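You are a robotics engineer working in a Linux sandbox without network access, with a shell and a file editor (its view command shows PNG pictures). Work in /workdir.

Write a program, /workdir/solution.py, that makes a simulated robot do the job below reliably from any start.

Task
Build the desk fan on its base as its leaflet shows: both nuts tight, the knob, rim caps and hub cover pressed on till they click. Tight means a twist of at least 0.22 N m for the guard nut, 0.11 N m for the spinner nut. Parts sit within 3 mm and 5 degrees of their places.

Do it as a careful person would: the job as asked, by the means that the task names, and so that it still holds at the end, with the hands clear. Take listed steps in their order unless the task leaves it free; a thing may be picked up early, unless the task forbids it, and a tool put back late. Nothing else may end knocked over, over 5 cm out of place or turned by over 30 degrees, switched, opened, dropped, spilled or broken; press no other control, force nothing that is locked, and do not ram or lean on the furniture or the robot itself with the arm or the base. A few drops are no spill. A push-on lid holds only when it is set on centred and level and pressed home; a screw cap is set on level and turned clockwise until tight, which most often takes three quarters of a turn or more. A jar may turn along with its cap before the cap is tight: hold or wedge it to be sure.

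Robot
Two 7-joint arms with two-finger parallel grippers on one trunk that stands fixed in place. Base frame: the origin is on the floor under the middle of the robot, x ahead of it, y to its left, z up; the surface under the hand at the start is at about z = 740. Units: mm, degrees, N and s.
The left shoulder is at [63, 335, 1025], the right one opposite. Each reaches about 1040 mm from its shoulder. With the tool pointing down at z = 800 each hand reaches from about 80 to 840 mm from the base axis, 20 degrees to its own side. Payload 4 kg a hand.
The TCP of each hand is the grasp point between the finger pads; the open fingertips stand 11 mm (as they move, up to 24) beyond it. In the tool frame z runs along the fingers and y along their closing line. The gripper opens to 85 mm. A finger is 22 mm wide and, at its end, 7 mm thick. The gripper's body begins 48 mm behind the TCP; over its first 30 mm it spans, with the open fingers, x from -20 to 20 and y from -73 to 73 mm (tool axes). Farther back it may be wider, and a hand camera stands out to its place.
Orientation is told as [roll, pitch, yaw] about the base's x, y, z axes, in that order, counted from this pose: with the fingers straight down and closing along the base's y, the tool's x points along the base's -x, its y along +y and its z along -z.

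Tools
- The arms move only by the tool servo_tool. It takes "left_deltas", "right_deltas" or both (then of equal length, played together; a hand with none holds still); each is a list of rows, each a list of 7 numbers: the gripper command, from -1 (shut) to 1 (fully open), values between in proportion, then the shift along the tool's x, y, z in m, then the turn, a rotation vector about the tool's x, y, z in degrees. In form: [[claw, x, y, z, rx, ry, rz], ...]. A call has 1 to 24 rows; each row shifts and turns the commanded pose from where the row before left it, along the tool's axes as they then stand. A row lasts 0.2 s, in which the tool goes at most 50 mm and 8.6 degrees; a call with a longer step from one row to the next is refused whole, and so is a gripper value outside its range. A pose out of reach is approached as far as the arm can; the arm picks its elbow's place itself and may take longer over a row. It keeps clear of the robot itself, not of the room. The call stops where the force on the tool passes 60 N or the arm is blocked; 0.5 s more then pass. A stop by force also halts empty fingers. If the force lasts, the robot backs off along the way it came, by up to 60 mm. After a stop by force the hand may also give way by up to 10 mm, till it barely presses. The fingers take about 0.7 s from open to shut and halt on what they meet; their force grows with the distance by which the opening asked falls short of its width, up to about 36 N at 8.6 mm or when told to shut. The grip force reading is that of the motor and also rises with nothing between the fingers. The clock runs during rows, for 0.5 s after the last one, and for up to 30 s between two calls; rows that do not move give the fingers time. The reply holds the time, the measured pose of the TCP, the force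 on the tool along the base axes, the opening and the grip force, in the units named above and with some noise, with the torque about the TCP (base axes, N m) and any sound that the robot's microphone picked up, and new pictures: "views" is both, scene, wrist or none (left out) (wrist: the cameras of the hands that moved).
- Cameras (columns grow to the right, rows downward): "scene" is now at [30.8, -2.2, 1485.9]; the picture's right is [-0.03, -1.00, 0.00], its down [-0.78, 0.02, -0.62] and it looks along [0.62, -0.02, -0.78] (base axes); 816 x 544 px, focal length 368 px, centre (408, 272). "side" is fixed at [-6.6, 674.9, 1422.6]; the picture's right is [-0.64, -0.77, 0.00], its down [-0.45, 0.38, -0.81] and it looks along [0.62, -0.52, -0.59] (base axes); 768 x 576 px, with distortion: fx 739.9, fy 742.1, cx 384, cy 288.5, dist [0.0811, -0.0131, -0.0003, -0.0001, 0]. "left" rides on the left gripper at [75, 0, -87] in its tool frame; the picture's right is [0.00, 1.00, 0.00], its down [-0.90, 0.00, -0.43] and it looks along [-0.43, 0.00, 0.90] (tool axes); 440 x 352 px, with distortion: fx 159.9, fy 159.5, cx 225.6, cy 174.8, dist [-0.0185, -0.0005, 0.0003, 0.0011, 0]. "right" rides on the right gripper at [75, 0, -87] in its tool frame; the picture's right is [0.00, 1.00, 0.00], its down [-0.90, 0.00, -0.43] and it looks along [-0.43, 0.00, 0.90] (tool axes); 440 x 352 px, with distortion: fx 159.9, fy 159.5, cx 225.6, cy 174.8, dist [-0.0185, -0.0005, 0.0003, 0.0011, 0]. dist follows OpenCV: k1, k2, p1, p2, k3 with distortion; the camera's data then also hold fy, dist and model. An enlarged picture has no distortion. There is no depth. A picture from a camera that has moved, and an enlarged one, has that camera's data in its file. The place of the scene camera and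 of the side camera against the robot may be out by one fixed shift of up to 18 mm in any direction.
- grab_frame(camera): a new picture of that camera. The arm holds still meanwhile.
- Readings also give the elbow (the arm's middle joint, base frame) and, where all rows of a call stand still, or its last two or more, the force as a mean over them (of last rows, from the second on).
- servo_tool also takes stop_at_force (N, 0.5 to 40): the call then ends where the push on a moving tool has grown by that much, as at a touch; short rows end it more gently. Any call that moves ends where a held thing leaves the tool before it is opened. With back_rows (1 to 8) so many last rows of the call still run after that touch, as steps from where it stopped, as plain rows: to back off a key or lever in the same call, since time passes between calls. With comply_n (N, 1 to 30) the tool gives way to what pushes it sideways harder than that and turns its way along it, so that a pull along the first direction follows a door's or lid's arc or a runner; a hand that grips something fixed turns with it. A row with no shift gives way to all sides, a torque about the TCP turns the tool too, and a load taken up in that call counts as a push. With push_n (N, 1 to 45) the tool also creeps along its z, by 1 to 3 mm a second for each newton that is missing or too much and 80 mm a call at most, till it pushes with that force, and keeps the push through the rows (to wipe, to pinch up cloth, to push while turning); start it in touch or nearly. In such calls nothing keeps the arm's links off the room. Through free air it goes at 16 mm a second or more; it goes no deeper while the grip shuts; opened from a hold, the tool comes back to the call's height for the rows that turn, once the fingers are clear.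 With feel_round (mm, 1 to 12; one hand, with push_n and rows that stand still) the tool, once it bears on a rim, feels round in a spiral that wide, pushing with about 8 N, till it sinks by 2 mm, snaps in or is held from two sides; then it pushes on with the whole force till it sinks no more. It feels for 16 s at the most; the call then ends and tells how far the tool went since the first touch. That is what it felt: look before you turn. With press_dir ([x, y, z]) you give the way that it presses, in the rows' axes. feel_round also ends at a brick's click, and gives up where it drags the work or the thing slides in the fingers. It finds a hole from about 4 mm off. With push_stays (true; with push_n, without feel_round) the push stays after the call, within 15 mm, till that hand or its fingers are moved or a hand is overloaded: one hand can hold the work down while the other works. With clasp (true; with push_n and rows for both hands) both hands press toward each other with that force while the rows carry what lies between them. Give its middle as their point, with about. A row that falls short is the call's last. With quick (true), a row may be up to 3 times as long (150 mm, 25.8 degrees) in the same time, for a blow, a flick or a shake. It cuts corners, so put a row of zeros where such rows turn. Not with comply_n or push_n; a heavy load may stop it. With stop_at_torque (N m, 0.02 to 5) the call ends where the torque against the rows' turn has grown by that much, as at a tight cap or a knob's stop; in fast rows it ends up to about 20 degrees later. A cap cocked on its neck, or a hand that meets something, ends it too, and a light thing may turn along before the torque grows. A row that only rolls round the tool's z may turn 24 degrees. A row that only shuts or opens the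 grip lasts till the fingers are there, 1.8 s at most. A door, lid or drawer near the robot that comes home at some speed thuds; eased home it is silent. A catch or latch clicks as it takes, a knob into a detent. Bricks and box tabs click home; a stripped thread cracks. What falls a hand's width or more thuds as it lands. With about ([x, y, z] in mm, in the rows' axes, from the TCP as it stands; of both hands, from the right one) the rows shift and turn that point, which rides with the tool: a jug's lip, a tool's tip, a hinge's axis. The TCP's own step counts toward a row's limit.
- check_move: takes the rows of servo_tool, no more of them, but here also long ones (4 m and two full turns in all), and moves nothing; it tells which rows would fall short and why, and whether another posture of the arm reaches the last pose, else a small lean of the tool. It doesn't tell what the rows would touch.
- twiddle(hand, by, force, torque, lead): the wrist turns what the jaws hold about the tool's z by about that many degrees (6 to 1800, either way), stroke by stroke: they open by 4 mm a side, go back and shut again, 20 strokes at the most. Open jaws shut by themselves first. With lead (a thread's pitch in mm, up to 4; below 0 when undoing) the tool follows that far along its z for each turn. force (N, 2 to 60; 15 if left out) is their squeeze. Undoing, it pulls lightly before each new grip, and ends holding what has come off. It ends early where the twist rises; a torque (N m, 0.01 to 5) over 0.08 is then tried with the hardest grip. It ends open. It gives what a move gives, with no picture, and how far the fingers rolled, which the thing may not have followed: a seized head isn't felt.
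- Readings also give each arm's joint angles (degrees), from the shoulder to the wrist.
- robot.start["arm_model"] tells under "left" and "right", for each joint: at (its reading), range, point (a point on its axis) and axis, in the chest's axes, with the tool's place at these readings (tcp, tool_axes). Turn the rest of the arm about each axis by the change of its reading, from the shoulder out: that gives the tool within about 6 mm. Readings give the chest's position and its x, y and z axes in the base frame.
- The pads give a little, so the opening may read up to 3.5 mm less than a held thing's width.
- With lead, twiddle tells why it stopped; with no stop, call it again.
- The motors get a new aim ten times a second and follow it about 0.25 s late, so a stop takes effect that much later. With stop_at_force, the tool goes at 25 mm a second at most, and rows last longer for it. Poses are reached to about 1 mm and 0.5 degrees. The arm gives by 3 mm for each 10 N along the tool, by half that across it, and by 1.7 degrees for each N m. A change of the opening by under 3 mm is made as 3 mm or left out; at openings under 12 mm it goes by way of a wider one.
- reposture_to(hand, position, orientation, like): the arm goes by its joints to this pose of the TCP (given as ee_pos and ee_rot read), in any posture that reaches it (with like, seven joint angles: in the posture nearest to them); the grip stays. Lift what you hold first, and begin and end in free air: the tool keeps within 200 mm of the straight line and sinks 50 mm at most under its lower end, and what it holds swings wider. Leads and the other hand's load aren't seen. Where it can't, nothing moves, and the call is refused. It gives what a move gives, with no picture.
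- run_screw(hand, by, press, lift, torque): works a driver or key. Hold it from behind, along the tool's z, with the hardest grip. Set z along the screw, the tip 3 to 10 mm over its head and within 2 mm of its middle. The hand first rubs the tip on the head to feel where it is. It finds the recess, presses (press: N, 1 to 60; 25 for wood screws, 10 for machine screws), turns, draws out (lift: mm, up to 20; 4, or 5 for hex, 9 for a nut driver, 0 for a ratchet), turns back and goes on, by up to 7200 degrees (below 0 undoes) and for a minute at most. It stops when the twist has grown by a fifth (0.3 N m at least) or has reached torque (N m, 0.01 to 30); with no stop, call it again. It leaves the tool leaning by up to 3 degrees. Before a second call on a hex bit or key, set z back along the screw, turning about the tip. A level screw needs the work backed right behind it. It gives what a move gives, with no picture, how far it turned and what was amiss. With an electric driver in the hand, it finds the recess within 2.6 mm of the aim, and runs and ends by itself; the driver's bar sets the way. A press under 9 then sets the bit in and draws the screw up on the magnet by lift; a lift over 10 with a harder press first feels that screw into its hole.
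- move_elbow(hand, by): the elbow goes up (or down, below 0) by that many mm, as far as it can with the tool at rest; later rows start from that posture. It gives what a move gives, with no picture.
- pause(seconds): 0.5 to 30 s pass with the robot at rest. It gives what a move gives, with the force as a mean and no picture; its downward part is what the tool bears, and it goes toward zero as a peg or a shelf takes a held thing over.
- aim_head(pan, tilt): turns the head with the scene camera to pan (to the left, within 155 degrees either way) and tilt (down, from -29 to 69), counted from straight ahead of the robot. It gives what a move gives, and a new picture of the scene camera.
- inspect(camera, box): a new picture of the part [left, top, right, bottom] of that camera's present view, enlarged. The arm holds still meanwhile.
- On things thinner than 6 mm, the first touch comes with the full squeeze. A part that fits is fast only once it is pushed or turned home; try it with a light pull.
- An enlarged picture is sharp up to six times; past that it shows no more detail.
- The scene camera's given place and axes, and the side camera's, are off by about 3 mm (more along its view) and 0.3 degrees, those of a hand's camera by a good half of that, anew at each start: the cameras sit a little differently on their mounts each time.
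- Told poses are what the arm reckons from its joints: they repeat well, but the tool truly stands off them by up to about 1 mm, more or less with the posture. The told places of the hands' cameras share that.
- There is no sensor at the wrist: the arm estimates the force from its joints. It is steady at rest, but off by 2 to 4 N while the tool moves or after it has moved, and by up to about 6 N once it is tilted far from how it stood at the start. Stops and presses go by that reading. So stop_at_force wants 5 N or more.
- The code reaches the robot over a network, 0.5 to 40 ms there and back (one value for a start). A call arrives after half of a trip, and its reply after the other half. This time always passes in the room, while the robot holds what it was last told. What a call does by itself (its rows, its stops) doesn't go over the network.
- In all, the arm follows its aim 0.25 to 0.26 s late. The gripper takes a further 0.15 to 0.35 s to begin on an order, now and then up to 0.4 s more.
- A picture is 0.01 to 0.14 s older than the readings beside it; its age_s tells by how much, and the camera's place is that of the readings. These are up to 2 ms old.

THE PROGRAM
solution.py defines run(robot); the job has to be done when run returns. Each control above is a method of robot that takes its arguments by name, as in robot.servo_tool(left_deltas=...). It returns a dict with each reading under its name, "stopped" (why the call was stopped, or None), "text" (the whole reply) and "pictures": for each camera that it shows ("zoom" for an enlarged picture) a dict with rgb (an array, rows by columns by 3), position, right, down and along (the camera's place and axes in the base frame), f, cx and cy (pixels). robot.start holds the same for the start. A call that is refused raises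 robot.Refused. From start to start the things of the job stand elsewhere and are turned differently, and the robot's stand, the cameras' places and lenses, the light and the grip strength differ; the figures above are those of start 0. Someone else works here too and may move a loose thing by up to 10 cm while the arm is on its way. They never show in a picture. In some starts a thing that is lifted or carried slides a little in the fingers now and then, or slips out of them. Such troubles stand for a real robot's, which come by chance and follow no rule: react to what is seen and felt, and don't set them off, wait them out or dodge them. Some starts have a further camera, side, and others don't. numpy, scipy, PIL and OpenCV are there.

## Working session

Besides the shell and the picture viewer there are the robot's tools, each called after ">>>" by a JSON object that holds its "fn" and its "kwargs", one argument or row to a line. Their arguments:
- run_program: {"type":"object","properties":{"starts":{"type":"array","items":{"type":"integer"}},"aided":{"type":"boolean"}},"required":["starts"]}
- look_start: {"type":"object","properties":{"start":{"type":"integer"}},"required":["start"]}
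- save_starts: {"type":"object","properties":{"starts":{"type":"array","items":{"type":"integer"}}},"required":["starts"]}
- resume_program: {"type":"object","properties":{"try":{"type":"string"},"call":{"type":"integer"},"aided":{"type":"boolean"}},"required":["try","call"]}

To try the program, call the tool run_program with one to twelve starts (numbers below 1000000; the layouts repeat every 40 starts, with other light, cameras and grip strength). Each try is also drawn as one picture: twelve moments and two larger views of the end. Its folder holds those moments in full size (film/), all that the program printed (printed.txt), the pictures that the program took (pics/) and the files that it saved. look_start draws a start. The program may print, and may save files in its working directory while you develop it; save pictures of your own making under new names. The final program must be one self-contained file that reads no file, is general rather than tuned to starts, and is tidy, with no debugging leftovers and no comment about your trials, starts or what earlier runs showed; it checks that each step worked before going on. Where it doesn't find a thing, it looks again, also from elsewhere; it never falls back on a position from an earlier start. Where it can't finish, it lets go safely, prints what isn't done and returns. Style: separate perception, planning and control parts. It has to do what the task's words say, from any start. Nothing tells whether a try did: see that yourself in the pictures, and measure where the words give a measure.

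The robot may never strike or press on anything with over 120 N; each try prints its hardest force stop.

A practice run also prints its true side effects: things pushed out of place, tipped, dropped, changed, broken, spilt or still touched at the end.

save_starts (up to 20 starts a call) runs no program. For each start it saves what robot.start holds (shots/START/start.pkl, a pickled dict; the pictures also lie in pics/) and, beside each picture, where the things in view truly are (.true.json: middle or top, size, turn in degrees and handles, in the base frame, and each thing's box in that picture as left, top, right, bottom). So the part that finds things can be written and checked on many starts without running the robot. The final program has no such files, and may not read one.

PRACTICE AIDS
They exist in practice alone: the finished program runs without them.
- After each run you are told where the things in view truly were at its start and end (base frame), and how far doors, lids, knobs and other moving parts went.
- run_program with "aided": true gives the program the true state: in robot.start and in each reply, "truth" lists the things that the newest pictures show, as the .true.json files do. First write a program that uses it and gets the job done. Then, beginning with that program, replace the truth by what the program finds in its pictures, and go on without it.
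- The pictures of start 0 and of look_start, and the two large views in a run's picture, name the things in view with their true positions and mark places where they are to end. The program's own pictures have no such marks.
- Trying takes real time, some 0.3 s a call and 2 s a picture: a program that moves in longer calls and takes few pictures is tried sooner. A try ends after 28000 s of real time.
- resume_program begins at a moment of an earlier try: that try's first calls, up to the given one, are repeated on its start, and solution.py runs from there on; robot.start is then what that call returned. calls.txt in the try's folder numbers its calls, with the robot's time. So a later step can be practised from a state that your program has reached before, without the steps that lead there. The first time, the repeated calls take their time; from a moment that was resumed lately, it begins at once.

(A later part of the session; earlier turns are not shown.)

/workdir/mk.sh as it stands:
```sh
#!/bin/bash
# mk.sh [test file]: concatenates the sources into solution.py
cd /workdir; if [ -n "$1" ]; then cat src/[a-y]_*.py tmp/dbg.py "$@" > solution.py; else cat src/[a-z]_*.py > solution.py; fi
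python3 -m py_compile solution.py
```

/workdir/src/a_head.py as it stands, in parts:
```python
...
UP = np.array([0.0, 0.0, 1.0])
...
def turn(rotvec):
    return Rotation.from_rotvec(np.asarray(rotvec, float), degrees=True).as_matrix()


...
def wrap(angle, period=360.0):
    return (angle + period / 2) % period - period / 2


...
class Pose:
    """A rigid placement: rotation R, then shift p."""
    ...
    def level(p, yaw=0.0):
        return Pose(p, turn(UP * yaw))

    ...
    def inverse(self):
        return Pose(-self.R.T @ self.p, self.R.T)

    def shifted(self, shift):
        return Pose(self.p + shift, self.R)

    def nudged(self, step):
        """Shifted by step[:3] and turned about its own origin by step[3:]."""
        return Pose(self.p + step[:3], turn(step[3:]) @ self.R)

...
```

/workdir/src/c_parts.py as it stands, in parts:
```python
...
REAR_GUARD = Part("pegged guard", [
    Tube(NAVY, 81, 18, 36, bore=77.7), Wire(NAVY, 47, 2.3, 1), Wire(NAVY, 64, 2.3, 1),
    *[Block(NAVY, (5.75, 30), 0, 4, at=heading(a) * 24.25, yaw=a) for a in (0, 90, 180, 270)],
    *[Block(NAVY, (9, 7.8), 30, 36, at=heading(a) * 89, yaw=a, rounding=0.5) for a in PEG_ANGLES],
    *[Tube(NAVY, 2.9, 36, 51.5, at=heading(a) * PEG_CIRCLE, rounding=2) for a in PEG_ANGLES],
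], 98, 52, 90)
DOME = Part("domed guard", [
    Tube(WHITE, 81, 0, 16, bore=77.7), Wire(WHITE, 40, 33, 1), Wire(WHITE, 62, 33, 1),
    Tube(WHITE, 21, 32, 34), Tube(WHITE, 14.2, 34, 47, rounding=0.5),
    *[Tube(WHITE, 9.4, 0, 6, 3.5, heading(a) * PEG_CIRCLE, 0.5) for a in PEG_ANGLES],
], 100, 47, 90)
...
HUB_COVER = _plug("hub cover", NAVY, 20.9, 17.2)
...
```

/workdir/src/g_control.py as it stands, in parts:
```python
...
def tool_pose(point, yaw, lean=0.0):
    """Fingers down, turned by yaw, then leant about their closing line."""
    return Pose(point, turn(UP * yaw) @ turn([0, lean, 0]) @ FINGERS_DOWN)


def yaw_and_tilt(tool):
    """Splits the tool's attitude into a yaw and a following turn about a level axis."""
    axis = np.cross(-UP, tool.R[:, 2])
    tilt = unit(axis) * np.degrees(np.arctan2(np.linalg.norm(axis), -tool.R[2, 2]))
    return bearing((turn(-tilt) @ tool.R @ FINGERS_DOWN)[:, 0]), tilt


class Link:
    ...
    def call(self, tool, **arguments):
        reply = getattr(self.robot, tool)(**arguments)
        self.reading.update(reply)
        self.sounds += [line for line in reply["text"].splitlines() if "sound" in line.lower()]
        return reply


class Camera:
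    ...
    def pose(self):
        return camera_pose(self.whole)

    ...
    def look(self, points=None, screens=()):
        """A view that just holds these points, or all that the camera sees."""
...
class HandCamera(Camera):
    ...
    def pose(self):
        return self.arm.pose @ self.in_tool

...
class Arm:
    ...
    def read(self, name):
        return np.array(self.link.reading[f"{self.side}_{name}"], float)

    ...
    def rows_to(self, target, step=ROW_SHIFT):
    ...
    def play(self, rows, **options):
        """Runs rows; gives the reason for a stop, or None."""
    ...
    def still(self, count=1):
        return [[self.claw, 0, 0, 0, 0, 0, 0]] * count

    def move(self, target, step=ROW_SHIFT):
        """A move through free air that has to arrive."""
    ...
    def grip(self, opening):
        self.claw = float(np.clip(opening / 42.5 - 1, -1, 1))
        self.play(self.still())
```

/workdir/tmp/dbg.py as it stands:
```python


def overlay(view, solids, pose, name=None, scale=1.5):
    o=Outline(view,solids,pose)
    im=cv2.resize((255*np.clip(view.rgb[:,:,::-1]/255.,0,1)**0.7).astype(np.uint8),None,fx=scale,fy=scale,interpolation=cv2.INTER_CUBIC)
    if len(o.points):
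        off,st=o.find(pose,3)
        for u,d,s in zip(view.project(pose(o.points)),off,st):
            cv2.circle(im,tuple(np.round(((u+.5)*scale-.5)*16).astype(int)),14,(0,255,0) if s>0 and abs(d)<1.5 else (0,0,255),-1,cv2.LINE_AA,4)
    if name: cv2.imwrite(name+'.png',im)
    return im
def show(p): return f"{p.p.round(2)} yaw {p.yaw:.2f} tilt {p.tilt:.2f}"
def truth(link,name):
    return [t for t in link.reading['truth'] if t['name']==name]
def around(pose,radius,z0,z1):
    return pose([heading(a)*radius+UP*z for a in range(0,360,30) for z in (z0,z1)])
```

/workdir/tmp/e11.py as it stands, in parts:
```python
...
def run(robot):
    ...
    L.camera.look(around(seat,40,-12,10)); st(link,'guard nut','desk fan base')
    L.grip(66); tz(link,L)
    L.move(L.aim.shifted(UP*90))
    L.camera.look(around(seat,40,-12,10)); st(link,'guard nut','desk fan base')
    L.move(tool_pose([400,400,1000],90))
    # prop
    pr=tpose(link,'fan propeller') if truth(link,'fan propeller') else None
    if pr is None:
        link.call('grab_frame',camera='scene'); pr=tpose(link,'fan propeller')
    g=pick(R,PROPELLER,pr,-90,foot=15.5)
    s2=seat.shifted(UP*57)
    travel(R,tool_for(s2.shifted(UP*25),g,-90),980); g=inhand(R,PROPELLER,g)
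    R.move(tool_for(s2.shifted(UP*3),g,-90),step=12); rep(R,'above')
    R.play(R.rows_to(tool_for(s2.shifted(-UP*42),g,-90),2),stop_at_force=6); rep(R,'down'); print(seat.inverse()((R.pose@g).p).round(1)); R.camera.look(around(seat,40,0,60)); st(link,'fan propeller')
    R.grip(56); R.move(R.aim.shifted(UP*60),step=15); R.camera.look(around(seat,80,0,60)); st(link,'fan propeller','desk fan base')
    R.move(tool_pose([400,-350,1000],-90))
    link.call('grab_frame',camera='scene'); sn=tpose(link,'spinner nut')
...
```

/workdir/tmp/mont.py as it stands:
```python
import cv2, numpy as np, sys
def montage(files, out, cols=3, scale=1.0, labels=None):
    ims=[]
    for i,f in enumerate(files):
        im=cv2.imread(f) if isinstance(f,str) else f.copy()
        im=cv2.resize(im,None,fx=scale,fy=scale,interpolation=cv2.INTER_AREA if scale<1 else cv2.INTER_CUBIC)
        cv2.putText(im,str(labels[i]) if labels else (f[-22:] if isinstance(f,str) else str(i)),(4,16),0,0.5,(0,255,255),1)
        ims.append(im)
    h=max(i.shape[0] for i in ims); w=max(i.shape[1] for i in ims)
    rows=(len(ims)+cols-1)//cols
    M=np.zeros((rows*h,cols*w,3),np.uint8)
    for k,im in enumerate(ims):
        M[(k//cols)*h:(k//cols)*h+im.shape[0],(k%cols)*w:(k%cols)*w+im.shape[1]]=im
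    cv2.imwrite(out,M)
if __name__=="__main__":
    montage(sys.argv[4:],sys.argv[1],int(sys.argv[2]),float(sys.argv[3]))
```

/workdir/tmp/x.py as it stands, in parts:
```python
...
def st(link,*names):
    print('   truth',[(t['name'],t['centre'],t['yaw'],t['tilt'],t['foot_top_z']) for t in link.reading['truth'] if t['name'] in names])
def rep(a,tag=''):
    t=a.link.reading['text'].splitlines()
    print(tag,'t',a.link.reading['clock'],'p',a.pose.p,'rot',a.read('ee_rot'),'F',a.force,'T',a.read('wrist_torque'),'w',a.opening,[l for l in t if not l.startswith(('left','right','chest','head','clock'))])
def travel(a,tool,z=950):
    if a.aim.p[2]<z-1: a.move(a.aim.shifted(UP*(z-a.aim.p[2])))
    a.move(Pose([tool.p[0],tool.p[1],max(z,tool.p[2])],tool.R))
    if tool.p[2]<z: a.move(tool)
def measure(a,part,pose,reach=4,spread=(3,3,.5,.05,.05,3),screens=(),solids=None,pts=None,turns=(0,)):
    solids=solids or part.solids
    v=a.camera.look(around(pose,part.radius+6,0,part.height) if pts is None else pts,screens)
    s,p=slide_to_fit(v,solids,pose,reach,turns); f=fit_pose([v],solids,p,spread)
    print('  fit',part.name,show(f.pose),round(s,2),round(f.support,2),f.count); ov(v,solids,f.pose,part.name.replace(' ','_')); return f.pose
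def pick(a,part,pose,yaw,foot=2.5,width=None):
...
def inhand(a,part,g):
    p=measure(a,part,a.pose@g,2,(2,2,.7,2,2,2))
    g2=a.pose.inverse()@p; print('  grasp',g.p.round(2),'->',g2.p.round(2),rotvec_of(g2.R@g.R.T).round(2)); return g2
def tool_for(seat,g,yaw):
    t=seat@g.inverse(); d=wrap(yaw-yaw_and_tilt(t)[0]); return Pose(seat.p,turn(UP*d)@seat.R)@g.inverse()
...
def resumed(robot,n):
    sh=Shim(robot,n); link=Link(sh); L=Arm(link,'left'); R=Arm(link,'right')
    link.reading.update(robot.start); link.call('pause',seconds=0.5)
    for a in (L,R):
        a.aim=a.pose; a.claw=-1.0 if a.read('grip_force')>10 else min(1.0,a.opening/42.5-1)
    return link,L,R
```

>>> {"fn": "resume_program", "kwargs": {
  "try": "014_start0",
  "call": 176,
  "aided": true
}}

```text
start 0: the program ran to its end; ended at 621 s after 59 calls; force stops 0; side effects: dfan spinner is still touched; picture: runs/015_start0/film.png
truly, at the start (base frame, mm): desk fan base middle [599.0, 59.0, 818.0], turned -82.0 degrees; pegged fan guard middle [623.0, 307.0, 770.0], turned -82.0 degrees; fan propeller middle [545.0, -171.0, 757.0], turned -91.0 degrees; domed fan guard middle [640.0, -323.0, 767.0], turned -91.0 degrees; guard nut middle [657.0, 453.0, 750.0], turned -82.0 degrees; spinner nut middle [587.0, 443.0, 751.0], turned -82.0 degrees; rim cap middle [480.0, 371.0, 751.0], turned -82.0 degrees; rim cap middle [487.0, 322.0, 751.0], turned -82.0 degrees; rim cap middle [495.0, 273.0, 751.0], turned -82.0 degrees; rim cap middle [502.0, 223.0, 751.0], turned -82.0 degrees; hub cover middle [711.0, -127.0, 752.0], turned -105.0 degrees; fan speed knob middle [474.0, 429.0, 752.0], turned 113.0 degrees; fan nuts tray middle [587.0, 342.0, 745.0], turned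 -82.0 degrees; fan blade tray middle [599.0, -250.0, 745.0], turned -91.0 degrees; teal t-shirt middle [864.0, 193.0, 788.0], its own corners (two of the hem, then the upper outer ends) [[770.0, 184.0, 749.0], [874.0, 212.0, 746.0], [783.0, 64.0, 756.0], [795.0, 252.0, 745.0]], the middle of its top edge [974.0, 160.0, 749.0], 12% lying open; laundry tub middle [872.0, 170.0, 782.0], turned -90.0 degrees
truly, at the end (base frame, mm): desk fan base middle [448.0, 43.0, 818.0], turned -93.0 degrees; pegged fan guard middle [479.0, 41.0, 866.0], turned -94.0 degrees; fan propeller middle [479.0, 33.0, 874.0], turned -91.0 degrees; domed fan guard middle [640.0, -323.0, 767.0], turned -91.0 degrees; guard nut middle [479.0, 41.0, 851.0], turned -92.0 degrees; spinner nut middle [479.0, 41.0, 895.0], turned -54.0 degrees; rim cap middle [480.0, 371.0, 751.0], turned -82.0 degrees; rim cap middle [487.0, 322.0, 751.0], turned -82.0 degrees; rim cap middle [495.0, 273.0, 751.0], turned -82.0 degrees; rim cap middle [502.0, 223.0, 751.0], turned -82.0 degrees; hub cover middle [711.0, -127.0, 752.0], turned -105.0 degrees; fan speed knob middle [374.0, 47.0, 777.0], turned 70.0 degrees; fan blade tray middle [599.0, -250.0, 745.0], turned -91.0 degrees; fan nuts tray middle [587.0, 342.0, 745.0], turned -82.0 degrees; stock card middle [90.0, -567.0, 851.0], turned -176.0 degrees; teal t-shirt middle [864.0, 193.0, 788.0], its own corners (two of the hem, then the upper outer ends) [[770.0, 184.0, 749.0], [874.0, 212.0, 746.0], [783.0, 64.0, 756.0], [795.0, 252.0, 745.0]], the middle of its top edge [974.0, 160.0, 749.0], 12% lying open
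r nut', [479.0, 43.0, 898.0], 71.0, 0, [891.0, 906.0])]
stroke t 522.1 p [479.7  43.2 915.7] rot [0.1 0.  3.9] F [ 2.4 -1.5  3.2] T [ 0.13 -0.04  0.06] w 25.7 []
   truth [('desk fan base', [448.0, 44.0, 818.0], -92.0, 0, [740.0, 897.0]), ('fan propeller', [479.0, 35.0, 874.0], -89.0, 0, [861.0, 887.0]), ('spinner nut', [479.0, 43.0, 898.0], 145.0, 0, [890.0, 905.0])]
stroke t 542.0 p [479.8  43.1 914. ] rot [ 0.  -0.1  4. ] F [ 4.5 -0.5  1.3] T [-0.08  0.26  0.16] w 25.7 []
   truth [('desk fan base', [448.0, 44.0, 818.0], -92.0, 0, [740.0, 897.0]), ('fan propeller', [479.0, 35.0, 874.0], -89.0, 0, [861.0, 887.0]), ('spinner nut', [479.0, 43.0, 897.0], -141.0, 0, [889.0, 904.0])]
stroke t 555.7 p [479.6  43.4 916.1] rot [   0.1    0.3 -100.2] F [ 0.5 -0.2  0.8] T [-0.04  0.21  0.1 ] w 25.7 ['stopped in row 2 (left hand): the torque grew by the amount asked; the commanded pose is now the measured one']
   truth [('desk fan base', [448.0, 44.0, 818.0], -92.0, 0, [740.0, 897.0]), ('fan propeller', [479.0, 35.0, 874.0], -89.0, 0, [861.0, 887.0]), ('spinner nut', [479.0, 43.0, 897.0], -171.0, 0, [889.0, 904.0])]
stroke t 571.2 p [479.9  42.8 913.9] rot [ 0.1 -0.1  4.1] F [0.5 1.7 5.1] T [0.15 0.06 0.17] w 25.7 []
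   truth [('desk fan base', [448.0, 44.0, 818.0], -92.0, 0, [740.0, 897.0]), ('fan propeller', [479.0, 35.0, 874.0], -89.0, 0, [861.0, 887.0]), ('spinner nut', [479.0, 43.0, 896.0], -98.0, 0, [888.0, 903.0])]
stroke t 587.7 p [479.6  41.4 912.3] rot [ 0.1 -0.1  3.8] F [ 3.3 -2.2  2.2] T [0.14 0.2  0.09] w 26.0 []
   truth [('desk fan base', [448.0, 43.0, 819.0], -93.0, 0, [740.0, 897.0]), ('fan propeller', [479.0, 33.0, 874.0], -91.0, 0, [861.0, 887.0]), ('spinner nut', [479.0, 41.0, 895.0], -24.0, 0, [888.0, 903.0])]
stroke t 603.4 p [479.1  42.8 911.7] rot [  0.    0.  -85.2] F [0.  0.1 0.1] T [-0.03  0.1   0.25] w 25.7 ['stopped in row 2 (left hand): the torque grew by the amount asked; the commanded pose is now the measured one']
   truth [('desk fan base', [448.0, 42.0, 818.0], -93.0, 0, [740.0, 897.0]), ('fan propeller', [479.0, 33.0, 874.0], -91.0, 0, [861.0, 887.0]), ('spinner nut', [479.0, 41.0, 895.0], -39.0, 0, [888.0, 903.0])]
stroke t 621.3 p [479.1  43.1 912.4] rot [  0.1  -0.3 -85.3] F [ 3.5 -1.5  2.1] T [0.15 0.3  0.05] w 26.0 []
   truth [('desk fan base', [448.0, 43.0, 818.0], -93.0, 0, [740.0, 897.0]), ('fan propeller', [479.0, 33.0, 874.0], -91.0, 0, [861.0, 887.0]), ('spinner nut', [479.0, 41.0, 895.0], -54.0, 0, [887.0, 902.0])]
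```

```bash
cd /workdir; cut -c1-320 runs/015_start0/printed.txt | head -6; sed -n 177,200p runs/015_start0/calls.txt; ls runs/015_start0/pics | tail -3
```

```text
stroke t 486.9 p [479.9  43.3 918.1] rot [ 0.1 -0.2  4. ] F [1.2 0.  3.4] T [-0.06 -0.01 -0.01] w 25.7 []
   truth [('desk fan base', [448.0, 44.0, 818.0], -92.0, 0, [740.0, 897.0]), ('fan propeller', [479.0, 35.0, 874.0], -89.0, 0, [861.0, 887.0]), ('spinner nut', [479.0, 43.0, 899.0], -3.0, 0, [892.0, 907.0])]
stroke t 505.8 p [480.   43.3 916.8] rot [ 0.  -0.1  3.6] F [3.1 0.4 0.7] T [ 0.05 -0.04  0.05] w 25.7 []
   truth [('desk fan base', [448.0, 44.0, 818.0], -92.0, 0, [740.0, 897.0]), ('fan propeller', [479.0, 35.0, 874.0], -89.0, 0, [861.0, 887.0]), ('spinner nut', [479.0, 43.0, 898.0], 71.0, 0, [891.0, 906.0])]
stroke t 522.1 p [479.7  43.2 915.7] rot [0.1 0.  3.9] F [ 2.4 -1.5  3.2] T [ 0.13 -0.04  0.06] w 25.7 []
   truth [('desk fan base', [448.0, 44.0, 818.0], -92.0, 0, [740.0, 897.0]), ('fan propeller', [479.0, 35.0, 874.0], -89.0, 0, [861.0, 887.0]), ('spinner nut', [479.0, 43.0, 898.0], 145.0, 0, [890.0, 905.0])]
177 473.1 s pause
178 474.3 s servo_tool
179 476.7 s servo_tool
180 481.0 s servo_tool
181 482.1 s servo_tool
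182 486.9 s servo_tool
183 486.9 s inspect
184 488.1 s servo_tool
185 492.6 s servo_tool
186 496.9 s servo_tool
187 498.1 s servo_tool
188 505.8 s servo_tool
189 505.9 s inspect
190 507.0 s servo_tool
191 511.6 s servo_tool
192 515.9 s servo_tool
193 517.0 s servo_tool
194 522.1 s servo_tool
195 522.1 s inspect
196 523.3 s servo_tool
197 527.8 s servo_tool
198 532.1 s servo_tool
199 533.5 s servo_tool
200 542.0 s servo_tool
266_zoom.png
275_zoom.json
275_zoom.png
```

```bash
cd /workdir
tail -2 runs/015_start0/calls.txt; cat > tmp/e14.py <<'EOF'
def run(robot):
    link,L,R=resumed(robot,0)
    seat=Pose.level((479,41,840),-183)
    base=seat.shifted(-UP*100)
    L.grip(36); L.move(tool_pose([479,41,912.5],200))
    # right hand presses on the plate from its own side
    spot=base([70,46,28]); out=-90
    R.grip(0)
    t=tool_pose(spot,out,0)
    t=Pose(spot,turn([45,0,0])@tool_pose(spot,-90).R); print('z axis',t.R[:,2],'x',t.R[:,0])
    t=t@Pose((0,0,-25))
    R.move(t@Pose((0,0,-120))); R.move(t@Pose((0,0,-20)))
    R.play(R.rows_to(t@Pose((0,0,-20))@Pose(t.R.T@[0,0,-25]),3),stop_at_force=6); rep(R,'touch')
    R.move(R.aim.shifted(UP*3))
    R.play(R.rows_to(R.aim.shifted(-UP*8),1.5)); rep(R,'press'); R.play(R.still(3)); rep(R,'press')
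    link.call('grab_frame',camera='side')
    L.grip(0)
    for k in range(14):
        s=L.play([[-1,0,0,0,0,0,5]]+L.still(6))
        t=link.reading['text'].splitlines()
        print(k,L.read('ee_rot'),L.pose.p,L.force,L.read('wrist_torque'),R.force,[l for l in t if not l.startswith(('left','right','chest','head','clock'))])
        if k%2==1: L.camera.look(around(seat,80,0,60)); st(link,'fan propeller','spinner nut','desk fan base')
EOF
./mk.sh tmp/x.py tmp/e14.py
```

```text
234 621.3 s servo_tool
235 621.4 s inspect
```

>>> {"fn": "resume_program", "kwargs": {
  "try": "015_start0",
  "call": 235,
  "aided": true
}}

```text
start 0: the program ran to its end; ended at 672 s after 34 calls; force stops 0; side effects: dfan base is still touched; dfan spinner is still touched; picture: runs/016_start0/film.png
truly, at the start (base frame, mm): desk fan base middle [599.0, 59.0, 818.0], turned -82.0 degrees; pegged fan guard middle [623.0, 307.0, 770.0], turned -82.0 degrees; fan propeller middle [545.0, -171.0, 757.0], turned -91.0 degrees; domed fan guard middle [640.0, -323.0, 767.0], turned -91.0 degrees; guard nut middle [657.0, 453.0, 750.0], turned -82.0 degrees; spinner nut middle [587.0, 443.0, 751.0], turned -82.0 degrees; rim cap middle [480.0, 371.0, 751.0], turned -82.0 degrees; rim cap middle [487.0, 322.0, 751.0], turned -82.0 degrees; rim cap middle [495.0, 273.0, 751.0], turned -82.0 degrees; rim cap middle [502.0, 223.0, 751.0], turned -82.0 degrees; hub cover middle [711.0, -127.0, 752.0], turned -105.0 degrees; fan speed knob middle [474.0, 429.0, 752.0], turned 113.0 degrees; fan nuts tray middle [587.0, 342.0, 745.0], turned -82.0 degrees; fan blade tray middle [599.0, -250.0, 745.0], turned -91.0 degrees; teal t-shirt middle [864.0, 193.0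, 788.0], its own corners (two of the hem, then the upper outer ends) [[770.0, 184.0, 749.0], [874.0, 212.0, 746.0], [783.0, 64.0, 756.0], [795.0, 252.0, 745.0]], the middle of its top edge [974.0, 160.0, 749.0], 12% lying open; laundry tub middle [872.0, 170.0, 782.0], turned -90.0 degrees
truly, at the end (base frame, mm): desk fan base middle [448.0, 42.0, 818.0], turned -93.0 degrees; pegged fan guard middle [479.0, 41.0, 866.0], turned -94.0 degrees; fan propeller middle [479.0, 33.0, 874.0], turned -91.0 degrees; domed fan guard middle [640.0, -323.0, 767.0], turned -91.0 degrees; guard nut middle [479.0, 41.0, 851.0], turned -92.0 degrees; spinner nut middle [479.0, 41.0, 895.0], turned -83.0 degrees; rim cap middle [480.0, 371.0, 751.0], turned -82.0 degrees; rim cap middle [487.0, 322.0, 751.0], turned -82.0 degrees; rim cap middle [495.0, 273.0, 751.0], turned -82.0 degrees; rim cap middle [502.0, 223.0, 751.0], turned -82.0 degrees; hub cover middle [711.0, -127.0, 752.0], turned -105.0 degrees; fan speed knob middle [374.0, 47.0, 777.0], turned 70.0 degrees; fan blade tray middle [599.0, -250.0, 745.0], turned -91.0 degrees; fan nuts tray middle [587.0, 342.0, 745.0], turned -82.0 degrees; teal t-shirt middle [864.0, 193.0, 788.0], its own corners (two of the hem, then the upper outer ends) [[770.0, 184.0, 749.0], [874.0, 212.0, 746.0], [783.0, 64.0, 756.0], [795.0, 252.0, 745.0]], the middle of its top edge [974.0, 160.0, 749.0], 12% lying open; laundry tub middle [872.0, 170.0, 782.0], turned -90.0 degrees
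, 0, [861.0, 887.0]), ('spinner nut', [479.0, 41.0, 895.0], -64.0, 0, [887.0, 902.0])]
2 [  -0.2   -0.1 -174.7] [477.8  41.1 912. ] [1.1 0.  0. ] [0.06 0.19 0.19] [ 0.4 -1.5 11.9] []
3 [  -0.2   -0.1 -179.6] [477.7  41.2 912. ] [ 2.4 -0.4  0.6] [0.21 0.41 0.08] [ 0.4 -1.6 11.9] []
   truth [('desk fan base', [448.0, 43.0, 818.0], -93.0, 0, [740.0, 897.0]), ('fan propeller', [479.0, 33.0, 874.0], -91.0, 0, [861.0, 887.0]), ('spinner nut', [479.0, 41.0, 895.0], -74.0, 0, [887.0, 902.0])]
4 [ -0.1  -0.1 175.5] [477.5  41.2 911.9] [ 0.5 -0.2  0.1] [0.24 0.07 0.17] [ 0.3 -1.6 11.8] []
5 [  0.   -0.1 170.7] [477.5  41.4 911.9] [ 0.6 -0.1  1.1] [0.22 0.11 0.32] [ 0.4 -1.5 11.6] []
   truth [('desk fan base', [448.0, 43.0, 818.0], -93.0, 0, [740.0, 897.0]), ('fan propeller', [479.0, 33.0, 874.0], -91.0, 0, [861.0, 887.0]), ('spinner nut', [479.0, 41.0, 895.0], -83.0, 0, [887.0, 902.0])]
6 [ -0.1  -0.1 165.8] [477.1  41.6 911.8] [-0.2  0.2  2.9] [0.03 0.12 0.26] [ 0.4 -1.6 11.8] []
7 [ -0.2  -0.1 160.6] [478.2  41.4 911.9] [2.9 0.1 1.8] [-0.03  0.02  0.45] [ 0.2 -1.6 11.8] []
   truth [('desk fan base', [448.0, 43.0, 818.0], -93.0, 0, [740.0, 897.0]), ('fan propeller', [479.0, 33.0, 874.0], -91.0, 0, [861.0, 887.0]), ('spinner nut', [479.0, 41.0, 895.0], -83.0, 0, [887.0, 902.0])]
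8 [ -0.1  -0.2 155.5] [477.8  41.7 911.9] [-0.1  3.6  1.5] [-0.15  0.15  0.18] [ 0.3 -1.7 11.9] []
9 [ -0.2  -0.3 150.6] [478.   41.6 912. ] [0.7 2.8 0.7] [0.09 0.17 0.28] [ 0.3 -1.7 11.9] []
   truth [('desk fan base', [448.0, 43.0, 818.0], -93.0, 0, [740.0, 897.0]), ('fan propeller', [479.0, 33.0, 874.0], -91.0, 0, [861.0, 887.0]), ('spinner nut', [479.0, 41.0, 895.0], -83.0, 0, [887.0, 902.0])]
10 [ -0.2   0.  145.5] [478.4  41.6 912. ] [1.6 2.2 1.3] [ 0.09 -0.03  0.17] [ 0.2 -1.8 11.7] []
11 [ -0.1  -0.5 140.5] [478.1  42.3 912. ] [0.7 2.5 1. ] [0.12 0.07 0.35] [ 0.3 -1.7 11.8] []
   truth [('desk fan base', [448.0, 43.0, 818.0], -93.0, 0, [740.0, 897.0]), ('fan propeller', [479.0, 33.0, 874.0], -91.0, 0, [861.0, 887.0]), ('spinner nut', [479.0, 41.0, 895.0], -83.0, 0, [887.0, 902.0])]
12 [  0.1  -0.4 135.7] [478.6  41.9 912. ] [0.9 2.8 0.7] [-0.03  0.18  0.45] [ 0.3 -1.7 11.8] []
13 [ -0.2  -0.4 130.7] [478.4  42.1 912. ] [ 2.3  3.  -0.8] [ 0.05 -0.01  0.39] [ 0.3 -1.8 11.9] []
   truth [('desk fan base', [448.0, 42.0, 818.0], -93.0, 0, [740.0, 897.0]), ('fan propeller', [479.0, 33.0, 874.0], -91.0, 0, [861.0, 887.0]), ('spinner nut', [479.0, 41.0, 895.0], -83.0, 0, [887.0, 902.0])]
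```

```bash
cd /workdir; cut -c1-320 runs/016_start0/printed.txt
```

```text
z axis [ 0.          0.70710678 -0.70710678] x [-0.          0.70710678  0.70710678]
touch t 639.0 p [406.  -33.2 785.9] rot [  0.   45.1 -90.1] F [1.7 1.2 0.8] T [ 0.02  0.03 -0.08] w 0.0 ["stopped in row 7 (right hand): the force on the tool changed by as much as was asked; the commanded pose now lies on the row's line, as far along as the tool got"]
press t 641.7 p [406.2 -33.3 785.6] rot [  0.4  45.5 -89.8] F [ 0.3 -1.4 11.9] T [ 0.11 -0.12 -0.12] w 0.0 []
press t 642.9 p [406.2 -33.3 785.5] rot [  0.4  45.5 -89.8] F [ 0.4 -1.4 12. ] T [ 0.11 -0.13 -0.12] w 0.0 []
0 [  -0.1   -0.1 -164.7] [477.8  40.8 912. ] [ 1.5 -2.3  1.3] [0.05 0.09 0.14] [ 0.4 -1.4 11.7] []
1 [  -0.1   -0.1 -169.6] [477.8  40.9 912. ] [0.6 0.  0.8] [0.04 0.2  0.13] [ 0.4 -1.5 11.9] []
   truth [('desk fan base', [448.0, 43.0, 818.0], -93.0, 0, [740.0, 897.0]), ('fan propeller', [479.0, 33.0, 874.0], -91.0, 0, [861.0, 887.0]), ('spinner nut', [479.0, 41.0, 895.0], -64.0, 0, [887.0, 902.0])]
2 [  -0.2   -0.1 -174.7] [477.8  41.1 912. ] [1.1 0.  0. ] [0.06 0.19 0.19] [ 0.4 -1.5 11.9] []
3 [  -0.2   -0.1 -179.6] [477.7  41.2 912. ] [ 2.4 -0.4  0.6] [0.21 0.41 0.08] [ 0.4 -1.6 11.9] []
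   truth [('desk fan base', [448.0, 43.0, 818.0], -93.0, 0, [740.0, 897.0]), ('fan propeller', [479.0, 33.0, 874.0], -91.0, 0, [861.0, 887.0]), ('spinner nut', [479.0, 41.0, 895.0], -74.0, 0, [887.0, 902.0])]
4 [ -0.1  -0.1 175.5] [477.5  41.2 911.9] [ 0.5 -0.2  0.1] [0.24 0.07 0.17] [ 0.3 -1.6 11.8] []
5 [  0.   -0.1 170.7] [477.5  41.4 911.9] [ 0.6 -0.1  1.1] [0.22 0.11 0.32] [ 0.4 -1.5 11.6] []
   truth [('desk fan base', [448.0, 43.0, 818.0], -93.0, 0, [740.0, 897.0]), ('fan propeller', [479.0, 33.0, 874.0], -91.0, 0, [861.0, 887.0]), ('spinner nut', [479.0, 41.0, 895.0], -83.0, 0, [887.0, 902.0])]
6 [ -0.1  -0.1 165.8] [477.1  41.6 911.8] [-0.2  0.2  2.9] [0.03 0.12 0.26] [ 0.4 -1.6 11.8] []
7 [ -0.2  -0.1 160.6] [478.2  41.4 911.9] [2.9 0.1 1.8] [-0.03  0.02  0.45] [ 0.2 -1.6 11.8] []
   truth [('desk fan base', [448.0, 43.0, 818.0], -93.0, 0, [740.0, 897.0]), ('fan propeller', [479.0, 33.0, 874.0], -91.0, 0, [861.0, 887.0]), ('spinner nut', [479.0, 41.0, 895.0], -83.0, 0, [887.0, 902.0])]
8 [ -0.1  -0.2 155.5] [477.8  41.7 911.9] [-0.1  3.6  1.5] [-0.15  0.15  0.18] [ 0.3 -1.7 11.9] []
9 [ -0.2  -0.3 150.6] [478.   41.6 912. ] [0.7 2.8 0.7] [0.09 0.17 0.28] [ 0.3 -1.7 11.9] []
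   truth [('desk fan base', [448.0, 43.0, 818.0], -93.0, 0, [740.0, 897.0]), ('fan propeller', [479.0, 33.0, 874.0], -91.0, 0, [861.0, 887.0]), ('spinner nut', [479.0, 41.0, 895.0], -83.0, 0, [887.0, 902.0])]
10 [ -0.2   0.  145.5] [478.4  41.6 912. ] [1.6 2.2 1.3] [ 0.09 -0.03  0.17] [ 0.2 -1.8 11.7] []
11 [ -0.1  -0.5 140.5] [478.1  42.3 912. ] [0.7 2.5 1. ] [0.12 0.07 0.35] [ 0.3 -1.7 11.8] []
   truth [('desk fan base', [448.0, 43.0, 818.0], -93.0, 0, [740.0, 897.0]), ('fan propeller', [479.0, 33.0, 874.0], -91.0, 0, [861.0, 887.0]), ('spinner nut', [479.0, 41.0, 895.0], -83.0, 0, [887.0, 902.0])]
12 [  0.1  -0.4 135.7] [478.6  41.9 912. ] [0.9 2.8 0.7] [-0.03  0.18  0.45] [ 0.3 -1.7 11.8] []
13 [ -0.2  -0.4 130.7] [478.4  42.1 912. ] [ 2.3  3.  -0.8] [ 0.05 -0.01  0.39] [ 0.3 -1.8 11.9] []
   truth [('desk fan base', [448.0, 42.0, 818.0], -93.0, 0, [740.0, 897.0]), ('fan propeller', [479.0, 33.0, 874.0], -91.0, 0, [861.0, 887.0]), ('spinner nut', [479.0, 41.0, 895.0], -83.0, 0, [887.0, 902.0])]
```

```bash
cd /workdir
tail -2 runs/016_start0/calls.txt; cat > tmp/e15.py <<'EOF'
def run(robot):
    link,L,R=resumed(robot,0)
    L.camera.mount=Pose().nudged(np.array([-0.64,-0.67,0.29,-0.04,-0.04,-0.01]))
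    seat=Pose.level((479,41,840),-184)
    L.grip(40); L.move(L.aim.shifted(UP*80)); L.move(tool_pose([400,350,1000],90))
    R.move(R.aim@Pose((0,0,-120))); R.move(tool_pose([400,-150,1000],-90)); R.grip(85)
    travel(R,tool_pose(seat.p+UP*130,-90),980)
    seat=measure(R,REAR_GUARD,seat,2,(2,2,3,.3,.3,3),turns=(-1,0,1))
    dm=Pose.level((640,-323,744),-91)
    travel(R,tool_pose(dm.p+UP*130,-90),980); dm=measure(R,DOME,dm,turns=(-2,0,2))
    R.grip(44); R.move(tool_pose(dm.p+UP*60,-90),step=15); R.grip(0); rep(R,'gripped'); g=R.pose.inverse()@dm
    R.move(R.aim.shifted(UP*50),step=15); g=inhand(R,DOME,g); st(link,'domed fan guard')
    def tf(s):
        k=round(wrap(-90-yaw_and_tilt(s@g.inverse())[0])/90); return s@Pose.level((0,0,0),90*k)@g.inverse()
    seat=Pose.level(np.r_[seat.p[:2],840],seat.yaw)
    travel(R,tf(seat.shifted(UP*85)),1000); g=inhand(R,DOME,g)
    R.move(tf(seat.shifted(UP*56)),step=12); rep(R,'above'); print(show(seat.inverse()@R.pose@g))
    R.play(R.rows_to(tf(seat.shifted(UP*31)),2),stop_at_force=6); rep(R,'down'); print(show(seat.inverse()@R.pose@g))
    R.camera.look(around(seat,100,0,60)); st(link,'domed fan guard','pegged fan guard')
    R.grip(44); R.move(R.aim.shifted(UP*60),step=15); p=measure(R,DOME,seat.shifted(UP*36),2,(2,2,3,2,2,3)); print(show(seat.inverse()@p)); st(link,'domed fan guard','desk fan base')
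    # hub cover
    hc=Pose.level((711,-127,744))
    g=pick(R,HUB_COVER,hc,-60,foot=4)
    s2=seat.shifted(UP*83)
    travel(R,tool_for(s2.shifted(UP*25),g,-90),1000); g=inhand(R,HUB_COVER,g)
    R.move(tool_for(s2.shifted(UP*3),g,-90),step=12); rep(R,'above')
    R.play(R.rows_to(tool_for(s2.shifted(-UP*18),g,-90),2),stop_at_force=6); rep(R,'down'); print(seat.inverse()((R.pose@g).p).round(1)); R.camera.look(around(s2,40,-20,20)); st(link,'hub cover')
    for F in (8,14,20,28):
        R.play(R.still(6),push_n=F); rep(R,f'push {F}'); print([k for k in link.reading if 'sound' in k or 'hear' in k]); R.camera.look(around(s2,40,-20,20)); st(link,'hub cover')
    R.grip(58); R.move(R.aim.shifted(UP*40),step=15); R.grip(0)
    R.play(R.rows_to(R.aim.shifted(-UP*40),4),stop_at_force=6); rep(R,'touch')
    for F in (30,45):
        R.play(R.still(6),push_n=F); rep(R,f'push {F}');  R.camera.look(around(s2,40,-20,20)); st(link,'hub cover')
    R.move(R.aim.shifted(UP*60),step=15); R.move(tool_pose([400,-350,1020],-90))
    link.call('inspect',camera='scene',box=[300,220,450,320])
EOF
./mk.sh tmp/x.py tmp/e15.py
```

```text
268 671.6 s servo_tool
269 671.6 s inspect
```

>>> {"fn": "resume_program", "kwargs": {
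  "try": "016_start0",
  "call": 269,
  "aided": true
}}

```text
start 0: the program ran to its end; ended at 760 s after 70 calls; force stops 0; side effects: none; picture: runs/017_start0/film.png
truly, at the start (base frame, mm): desk fan base middle [599.0, 59.0, 818.0], turned -82.0 degrees; pegged fan guard middle [623.0, 307.0, 770.0], turned -82.0 degrees; fan propeller middle [545.0, -171.0, 757.0], turned -91.0 degrees; domed fan guard middle [640.0, -323.0, 767.0], turned -91.0 degrees; guard nut middle [657.0, 453.0, 750.0], turned -82.0 degrees; spinner nut middle [587.0, 443.0, 751.0], turned -82.0 degrees; rim cap middle [480.0, 371.0, 751.0], turned -82.0 degrees; rim cap middle [487.0, 322.0, 751.0], turned -82.0 degrees; rim cap middle [495.0, 273.0, 751.0], turned -82.0 degrees; rim cap middle [502.0, 223.0, 751.0], turned -82.0 degrees; hub cover middle [711.0, -127.0, 752.0], turned -105.0 degrees; fan speed knob middle [474.0, 429.0, 752.0], turned 113.0 degrees; fan nuts tray middle [587.0, 342.0, 745.0], turned -82.0 degrees; fan blade tray middle [599.0, -250.0, 745.0], turned -91.0 degrees; teal t-shirt middle [864.0, 193.0, 788.0], its own corners (two of the hem, then the upper outer ends) [[770.0, 184.0, 749.0], [874.0, 212.0, 746.0], [783.0, 64.0, 756.0], [795.0, 252.0, 745.0]], the middle of its top edge [974.0, 160.0, 749.0], 12% lying open; laundry tub middle [872.0, 170.0, 782.0], turned -90.0 degrees
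truly, at the end (base frame, mm): desk fan base middle [448.0, 43.0, 818.0], turned -93.0 degrees; pegged fan guard middle [479.0, 41.0, 866.0], turned -94.0 degrees; fan propeller middle [479.0, 33.0, 874.0], turned -91.0 degrees; domed fan guard middle [480.0, 41.0, 899.0], turned -94.0 degrees; guard nut middle [479.0, 41.0, 851.0], turned -92.0 degrees; spinner nut middle [479.0, 41.0, 895.0], turned -82.0 degrees; rim cap middle [480.0, 371.0, 751.0], turned -82.0 degrees; rim cap middle [487.0, 322.0, 751.0], turned -82.0 degrees; rim cap middle [495.0, 273.0, 751.0], turned -82.0 degrees; rim cap middle [502.0, 223.0, 751.0], turned -82.0 degrees; hub cover middle [480.0, 41.0, 919.0], turned -135.0 degrees; fan speed knob middle [374.0, 47.0, 777.0], turned 70.0 degrees; fan nuts tray middle [587.0, 342.0, 745.0], turned -82.0 degrees; fan blade tray middle [599.0, -250.0, 745.0], turned -91.0 degrees; stock card middle [90.0, -567.0, 851.0], turned -176.0 degrees
', [448.0, 43.0, 818.0], -93.0, 0, [740.0, 897.0]), ('domed fan guard', [478.0, 41.0, 899.0], -94.0, 0, [876.0, 923.0])]
  fit hub cover [ 710.32 -125.78  742.98] yaw -2.87 tilt 0.00 0.65 1.0 237
gripped t 721.2 p [ 710.6 -125.2  772.8] rot [  0.3   0.  -60.1] F [2.5 0.9 3.5] T [ 0.16  0.01 -0.16] w 41.2 []
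  fit hub cover [ 710.08 -126.1   789.99] yaw -2.76 tilt 1.38 0.64 0.92 157
  grasp [-0.36 -0.69 29.82] -> [-0.52 -0.18 29.81] [ 1.06  0.06 -0.21]
  fit hub cover [478.36  43.78 948.22] yaw -32.86 tilt 0.71 0.61 0.91 156
  grasp [-0.52 -0.18 29.81] -> [-0.47 -0.52 29.97] [-0.57 -0.2  -0.01]
above t 733.3 p [479.2  44.  955.6] rot [  1.    0.1 -90.3] F [ 0.  -0.2  0.8] T [-0.07  0.08 -0.05] w 41.2 []
down t 735.1 p [479.3  43.9 951. ] rot [  1.    0.1 -90.3] F [1.5 0.6 1. ] T [-0.1   0.29  0.09] w 41.2 ["stopped in row 6 (right hand): the force on the tool changed by as much as was asked; the commanded pose now lies on the row's line, as far along as the tool got"]
[-1.2 -1.4 81. ]
   truth [('hub cover', [480.0, 42.0, 931.0], -135.0, 0, [922.0, 940.0])]
push 8 t 736.9 p [479.2  43.5 940.5] rot [  1.    0.1 -90.3] F [ 0.6 -0.3  0.4] T [ 0.22  0.22 -0.07] w 41.2 []
[]
   truth [('hub cover', [479.0, 42.0, 920.0], -135.0, 0, [912.0, 929.0])]
push 14 t 738.6 p [479.   43.7 939.8] rot [  1.1   0.2 -90.3] F [-1.5 -3.1 13. ] T [ 0.15  0.4  -0.07] w 41.2 []
[]
   truth [('hub cover', [479.0, 42.0, 920.0], -135.0, 0, [911.0, 928.0])]
push 20 t 740.4 p [479.   43.7 939.7] rot [  1.3   0.2 -90.3] F [-2.8 -4.5 19.1] T [ 0.1   0.42 -0.07] w 41.2 []
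[]
   truth [('hub cover', [480.0, 42.0, 920.0], -135.0, 1, [911.0, 928.0])]
push 28 t 742.2 p [478.8  43.2 938.5] rot [  1.3   0.2 -90.3] F [-6.  -7.  28.4] T [ 0.02  0.52 -0.12] w 41.2 ['heard: snap']
['heard']
   truth [('hub cover', [479.0, 41.0, 919.0], -135.0, 0, [910.0, 927.0])]
touch t 750.6 p [479.2  43.3 951.3] rot [  1.2   0.2 -90.3] F [-0.6 -1.4  1.9] T [ 0.04 -0.02  0.  ] w 0.0 ["stopped in row 9 (right hand): the force on the tool changed by as much as was asked; the commanded pose now lies on the row's line, as far along as the tool got"]
push 30 t 752.3 p [479.   43.3 951.1] rot [  1.8   0.3 -90.3] F [-5.8 -7.2 29.3] T [-0.21  0.15  0.01] w 0.0 []
   truth [('hub cover', [480.0, 41.0, 919.0], -135.0, 0, [910.0, 927.0])]
push 45 t 754.1 p [478.9  43.4 951. ] rot [  2.1   0.4 -90.3] F [ -8.9 -11.   44.5] T [-0.36  0.24  0.01] w 0.0 []
   truth [('hub cover', [480.0, 41.0, 919.0], -135.0, 0, [910.0, 927.0])]
```

```bash
cd /workdir; cut -c1-320 runs/017_start0/printed.txt
```

```text
  fit pegged guard [478.02  42.13 839.25] yaw 176.21 tilt 0.18 0.27 0.55 1095
  fit domed guard [ 639.27 -321.12  743.56] yaw -91.17 tilt 0.01 0.76 0.85 983
gripped t 697.8 p [ 640.2 -319.8  803.1] rot [ -0.2   0.1 -89.9] F [ 0.6 -0.9  2.2] T [ 0.21  0.14 -0.01] w 30.1 []
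  fit domed guard [ 640.13 -321.09  793.35] yaw -91.18 tilt 0.35 0.69 0.83 540
  grasp [-1.42 -0.73 59.54] -> [-1.5  -0.06 59.75] [0.32 0.12 0.01]
   truth [('domed fan guard', [640.0, -322.0, 818.0], -91.0, 0, [794.0, 841.0])]
  fit domed guard [477.25  41.97 923.6 ] yaw -93.60 tilt 0.32 0.55 0.85 549
  grasp [-1.5  -0.06 59.75] -> [-1.33 -0.11 59.89] [-0.07  0.07  0.02]
above t 706.9 p [477.2  43.1 955. ] rot [  0.2  -0.1 -92.4] F [ 0.7 -0.4  0.6] T [0.08 0.08 0.  ] w 30.1 []
[ 0.75  0.52 55.11] yaw 90.09 tilt 0.14
down t 710.1 p [478.2  43.4 935.4] rot [  0.   -0.1 -92.4] F [1.9 0.5 1.1] T [ 0.03  0.25 -0.18] w 30.1 ["stopped in row 13 (right hand): the force on the tool changed by as much as was asked; the commanded pose now lies on the row's line, as far along as the tool got"]
[-0.02  0.16 35.51] yaw 90.09 tilt 0.06
   truth [('pegged fan guard', [479.0, 41.0, 866.0], -94.0, 0, [840.0, 892.0]), ('domed fan guard', [478.0, 41.0, 900.0], -94.0, 0, [876.0, 924.0])]
  fit domed guard [477.23  41.95 875.38] yaw 176.18 tilt 0.30 0.61 0.88 832
[ 0.77  0.23 35.38] yaw -0.03 tilt 0.30
   truth [('desk fan base', [448.0, 43.0, 818.0], -93.0, 0, [740.0, 897.0]), ('domed fan guard', [478.0, 41.0, 899.0], -94.0, 0, [876.0, 923.0])]
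  fit hub cover [ 710.32 -125.78  742.98] yaw -2.87 tilt 0.00 0.65 1.0 237
gripped t 721.2 p [ 710.6 -125.2  772.8] rot [  0.3   0.  -60.1] F [2.5 0.9 3.5] T [ 0.16  0.01 -0.16] w 41.2 []
  fit hub cover [ 710.08 -126.1   789.99] yaw -2.76 tilt 1.38 0.64 0.92 157
  grasp [-0.36 -0.69 29.82] -> [-0.52 -0.18 29.81] [ 1.06  0.06 -0.21]
  fit hub cover [478.36  43.78 948.22] yaw -32.86 tilt 0.71 0.61 0.91 156
  grasp [-0.52 -0.18 29.81] -> [-0.47 -0.52 29.97] [-0.57 -0.2  -0.01]
above t 733.3 p [479.2  44.  955.6] rot [  1.    0.1 -90.3] F [ 0.  -0.2  0.8] T [-0.07  0.08 -0.05] w 41.2 []
down t 735.1 p [479.3  43.9 951. ] rot [  1.    0.1 -90.3] F [1.5 0.6 1. ] T [-0.1   0.29  0.09] w 41.2 ["stopped in row 6 (right hand): the force on the tool changed by as much as was asked; the commanded pose now lies on the row's line, as far along as the tool got"]
[-1.2 -1.4 81. ]
   truth [('hub cover', [480.0, 42.0, 931.0], -135.0, 0, [922.0, 940.0])]
push 8 t 736.9 p [479.2  43.5 940.5] rot [  1.    0.1 -90.3] F [ 0.6 -0.3  0.4] T [ 0.22  0.22 -0.07] w 41.2 []
[]
   truth [('hub cover', [479.0, 42.0, 920.0], -135.0, 0, [912.0, 929.0])]
push 14 t 738.6 p [479.   43.7 939.8] rot [  1.1   0.2 -90.3] F [-1.5 -3.1 13. ] T [ 0.15  0.4  -0.07] w 41.2 []
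[]
   truth [('hub cover', [479.0, 42.0, 920.0], -135.0, 0, [911.0, 928.0])]
push 20 t 740.4 p [479.   43.7 939.7] rot [  1.3   0.2 -90.3] F [-2.8 -4.5 19.1] T [ 0.1   0.42 -0.07] w 41.2 []
[]
   truth [('hub cover', [480.0, 42.0, 920.0], -135.0, 1, [911.0, 928.0])]
push 28 t 742.2 p [478.8  43.2 938.5] rot [  1.3   0.2 -90.3] F [-6.  -7.  28.4] T [ 0.02  0.52 -0.12] w 41.2 ['heard: snap']
['heard']
   truth [('hub cover', [479.0, 41.0, 919.0], -135.0, 0, [910.0, 927.0])]
touch t 750.6 p [479.2  43.3 951.3] rot [  1.2   0.2 -90.3] F [-0.6 -1.4  1.9] T [ 0.04 -0.02  0.  ] w 0.0 ["stopped in row 9 (right hand): the force on the tool changed by as much as was asked; the commanded pose now lies on the row's line, as far along as the tool got"]
push 30 t 752.3 p [479.   43.3 951.1] rot [  1.8   0.3 -90.3] F [-5.8 -7.2 29.3] T [-0.21  0.15  0.01] w 0.0 []
   truth [('hub cover', [480.0, 41.0, 919.0], -135.0, 0, [910.0, 927.0])]
push 45 t 754.1 p [478.9  43.4 951. ] rot [  2.1   0.4 -90.3] F [ -8.9 -11.   44.5] T [-0.36  0.24  0.01] w 0.0 []
   truth [('hub cover', [480.0, 41.0, 919.0], -135.0, 0, [910.0, 927.0])]
```

```bash
cd /workdir
tail -2 runs/017_start0/calls.txt; ls runs/017_start0/pics | grep png | tail -3; ls runs/017_start0; cd runs/017_start0; python3 ../../tmp/mont.py ../../tmp/m.png 2 0.8 pics/$(ls pics | grep png | tail -1) o02*.png o05*.png o06*.png
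```

```text
338 759.5 s servo_tool
339 759.5 s inspect
380_zoom.png
382_zoom.png
386_zoom.png
calls.txt
film
film.png
o01_pegged_guard.png
o02_domed_guard.png
o03_domed_guard.png
o04_domed_guard.png
o05_domed_guard.png
o06_hub_cover.png
o07_hub_cover.png
o08_hub_cover.png
pics
printed.txt
solution.py
```

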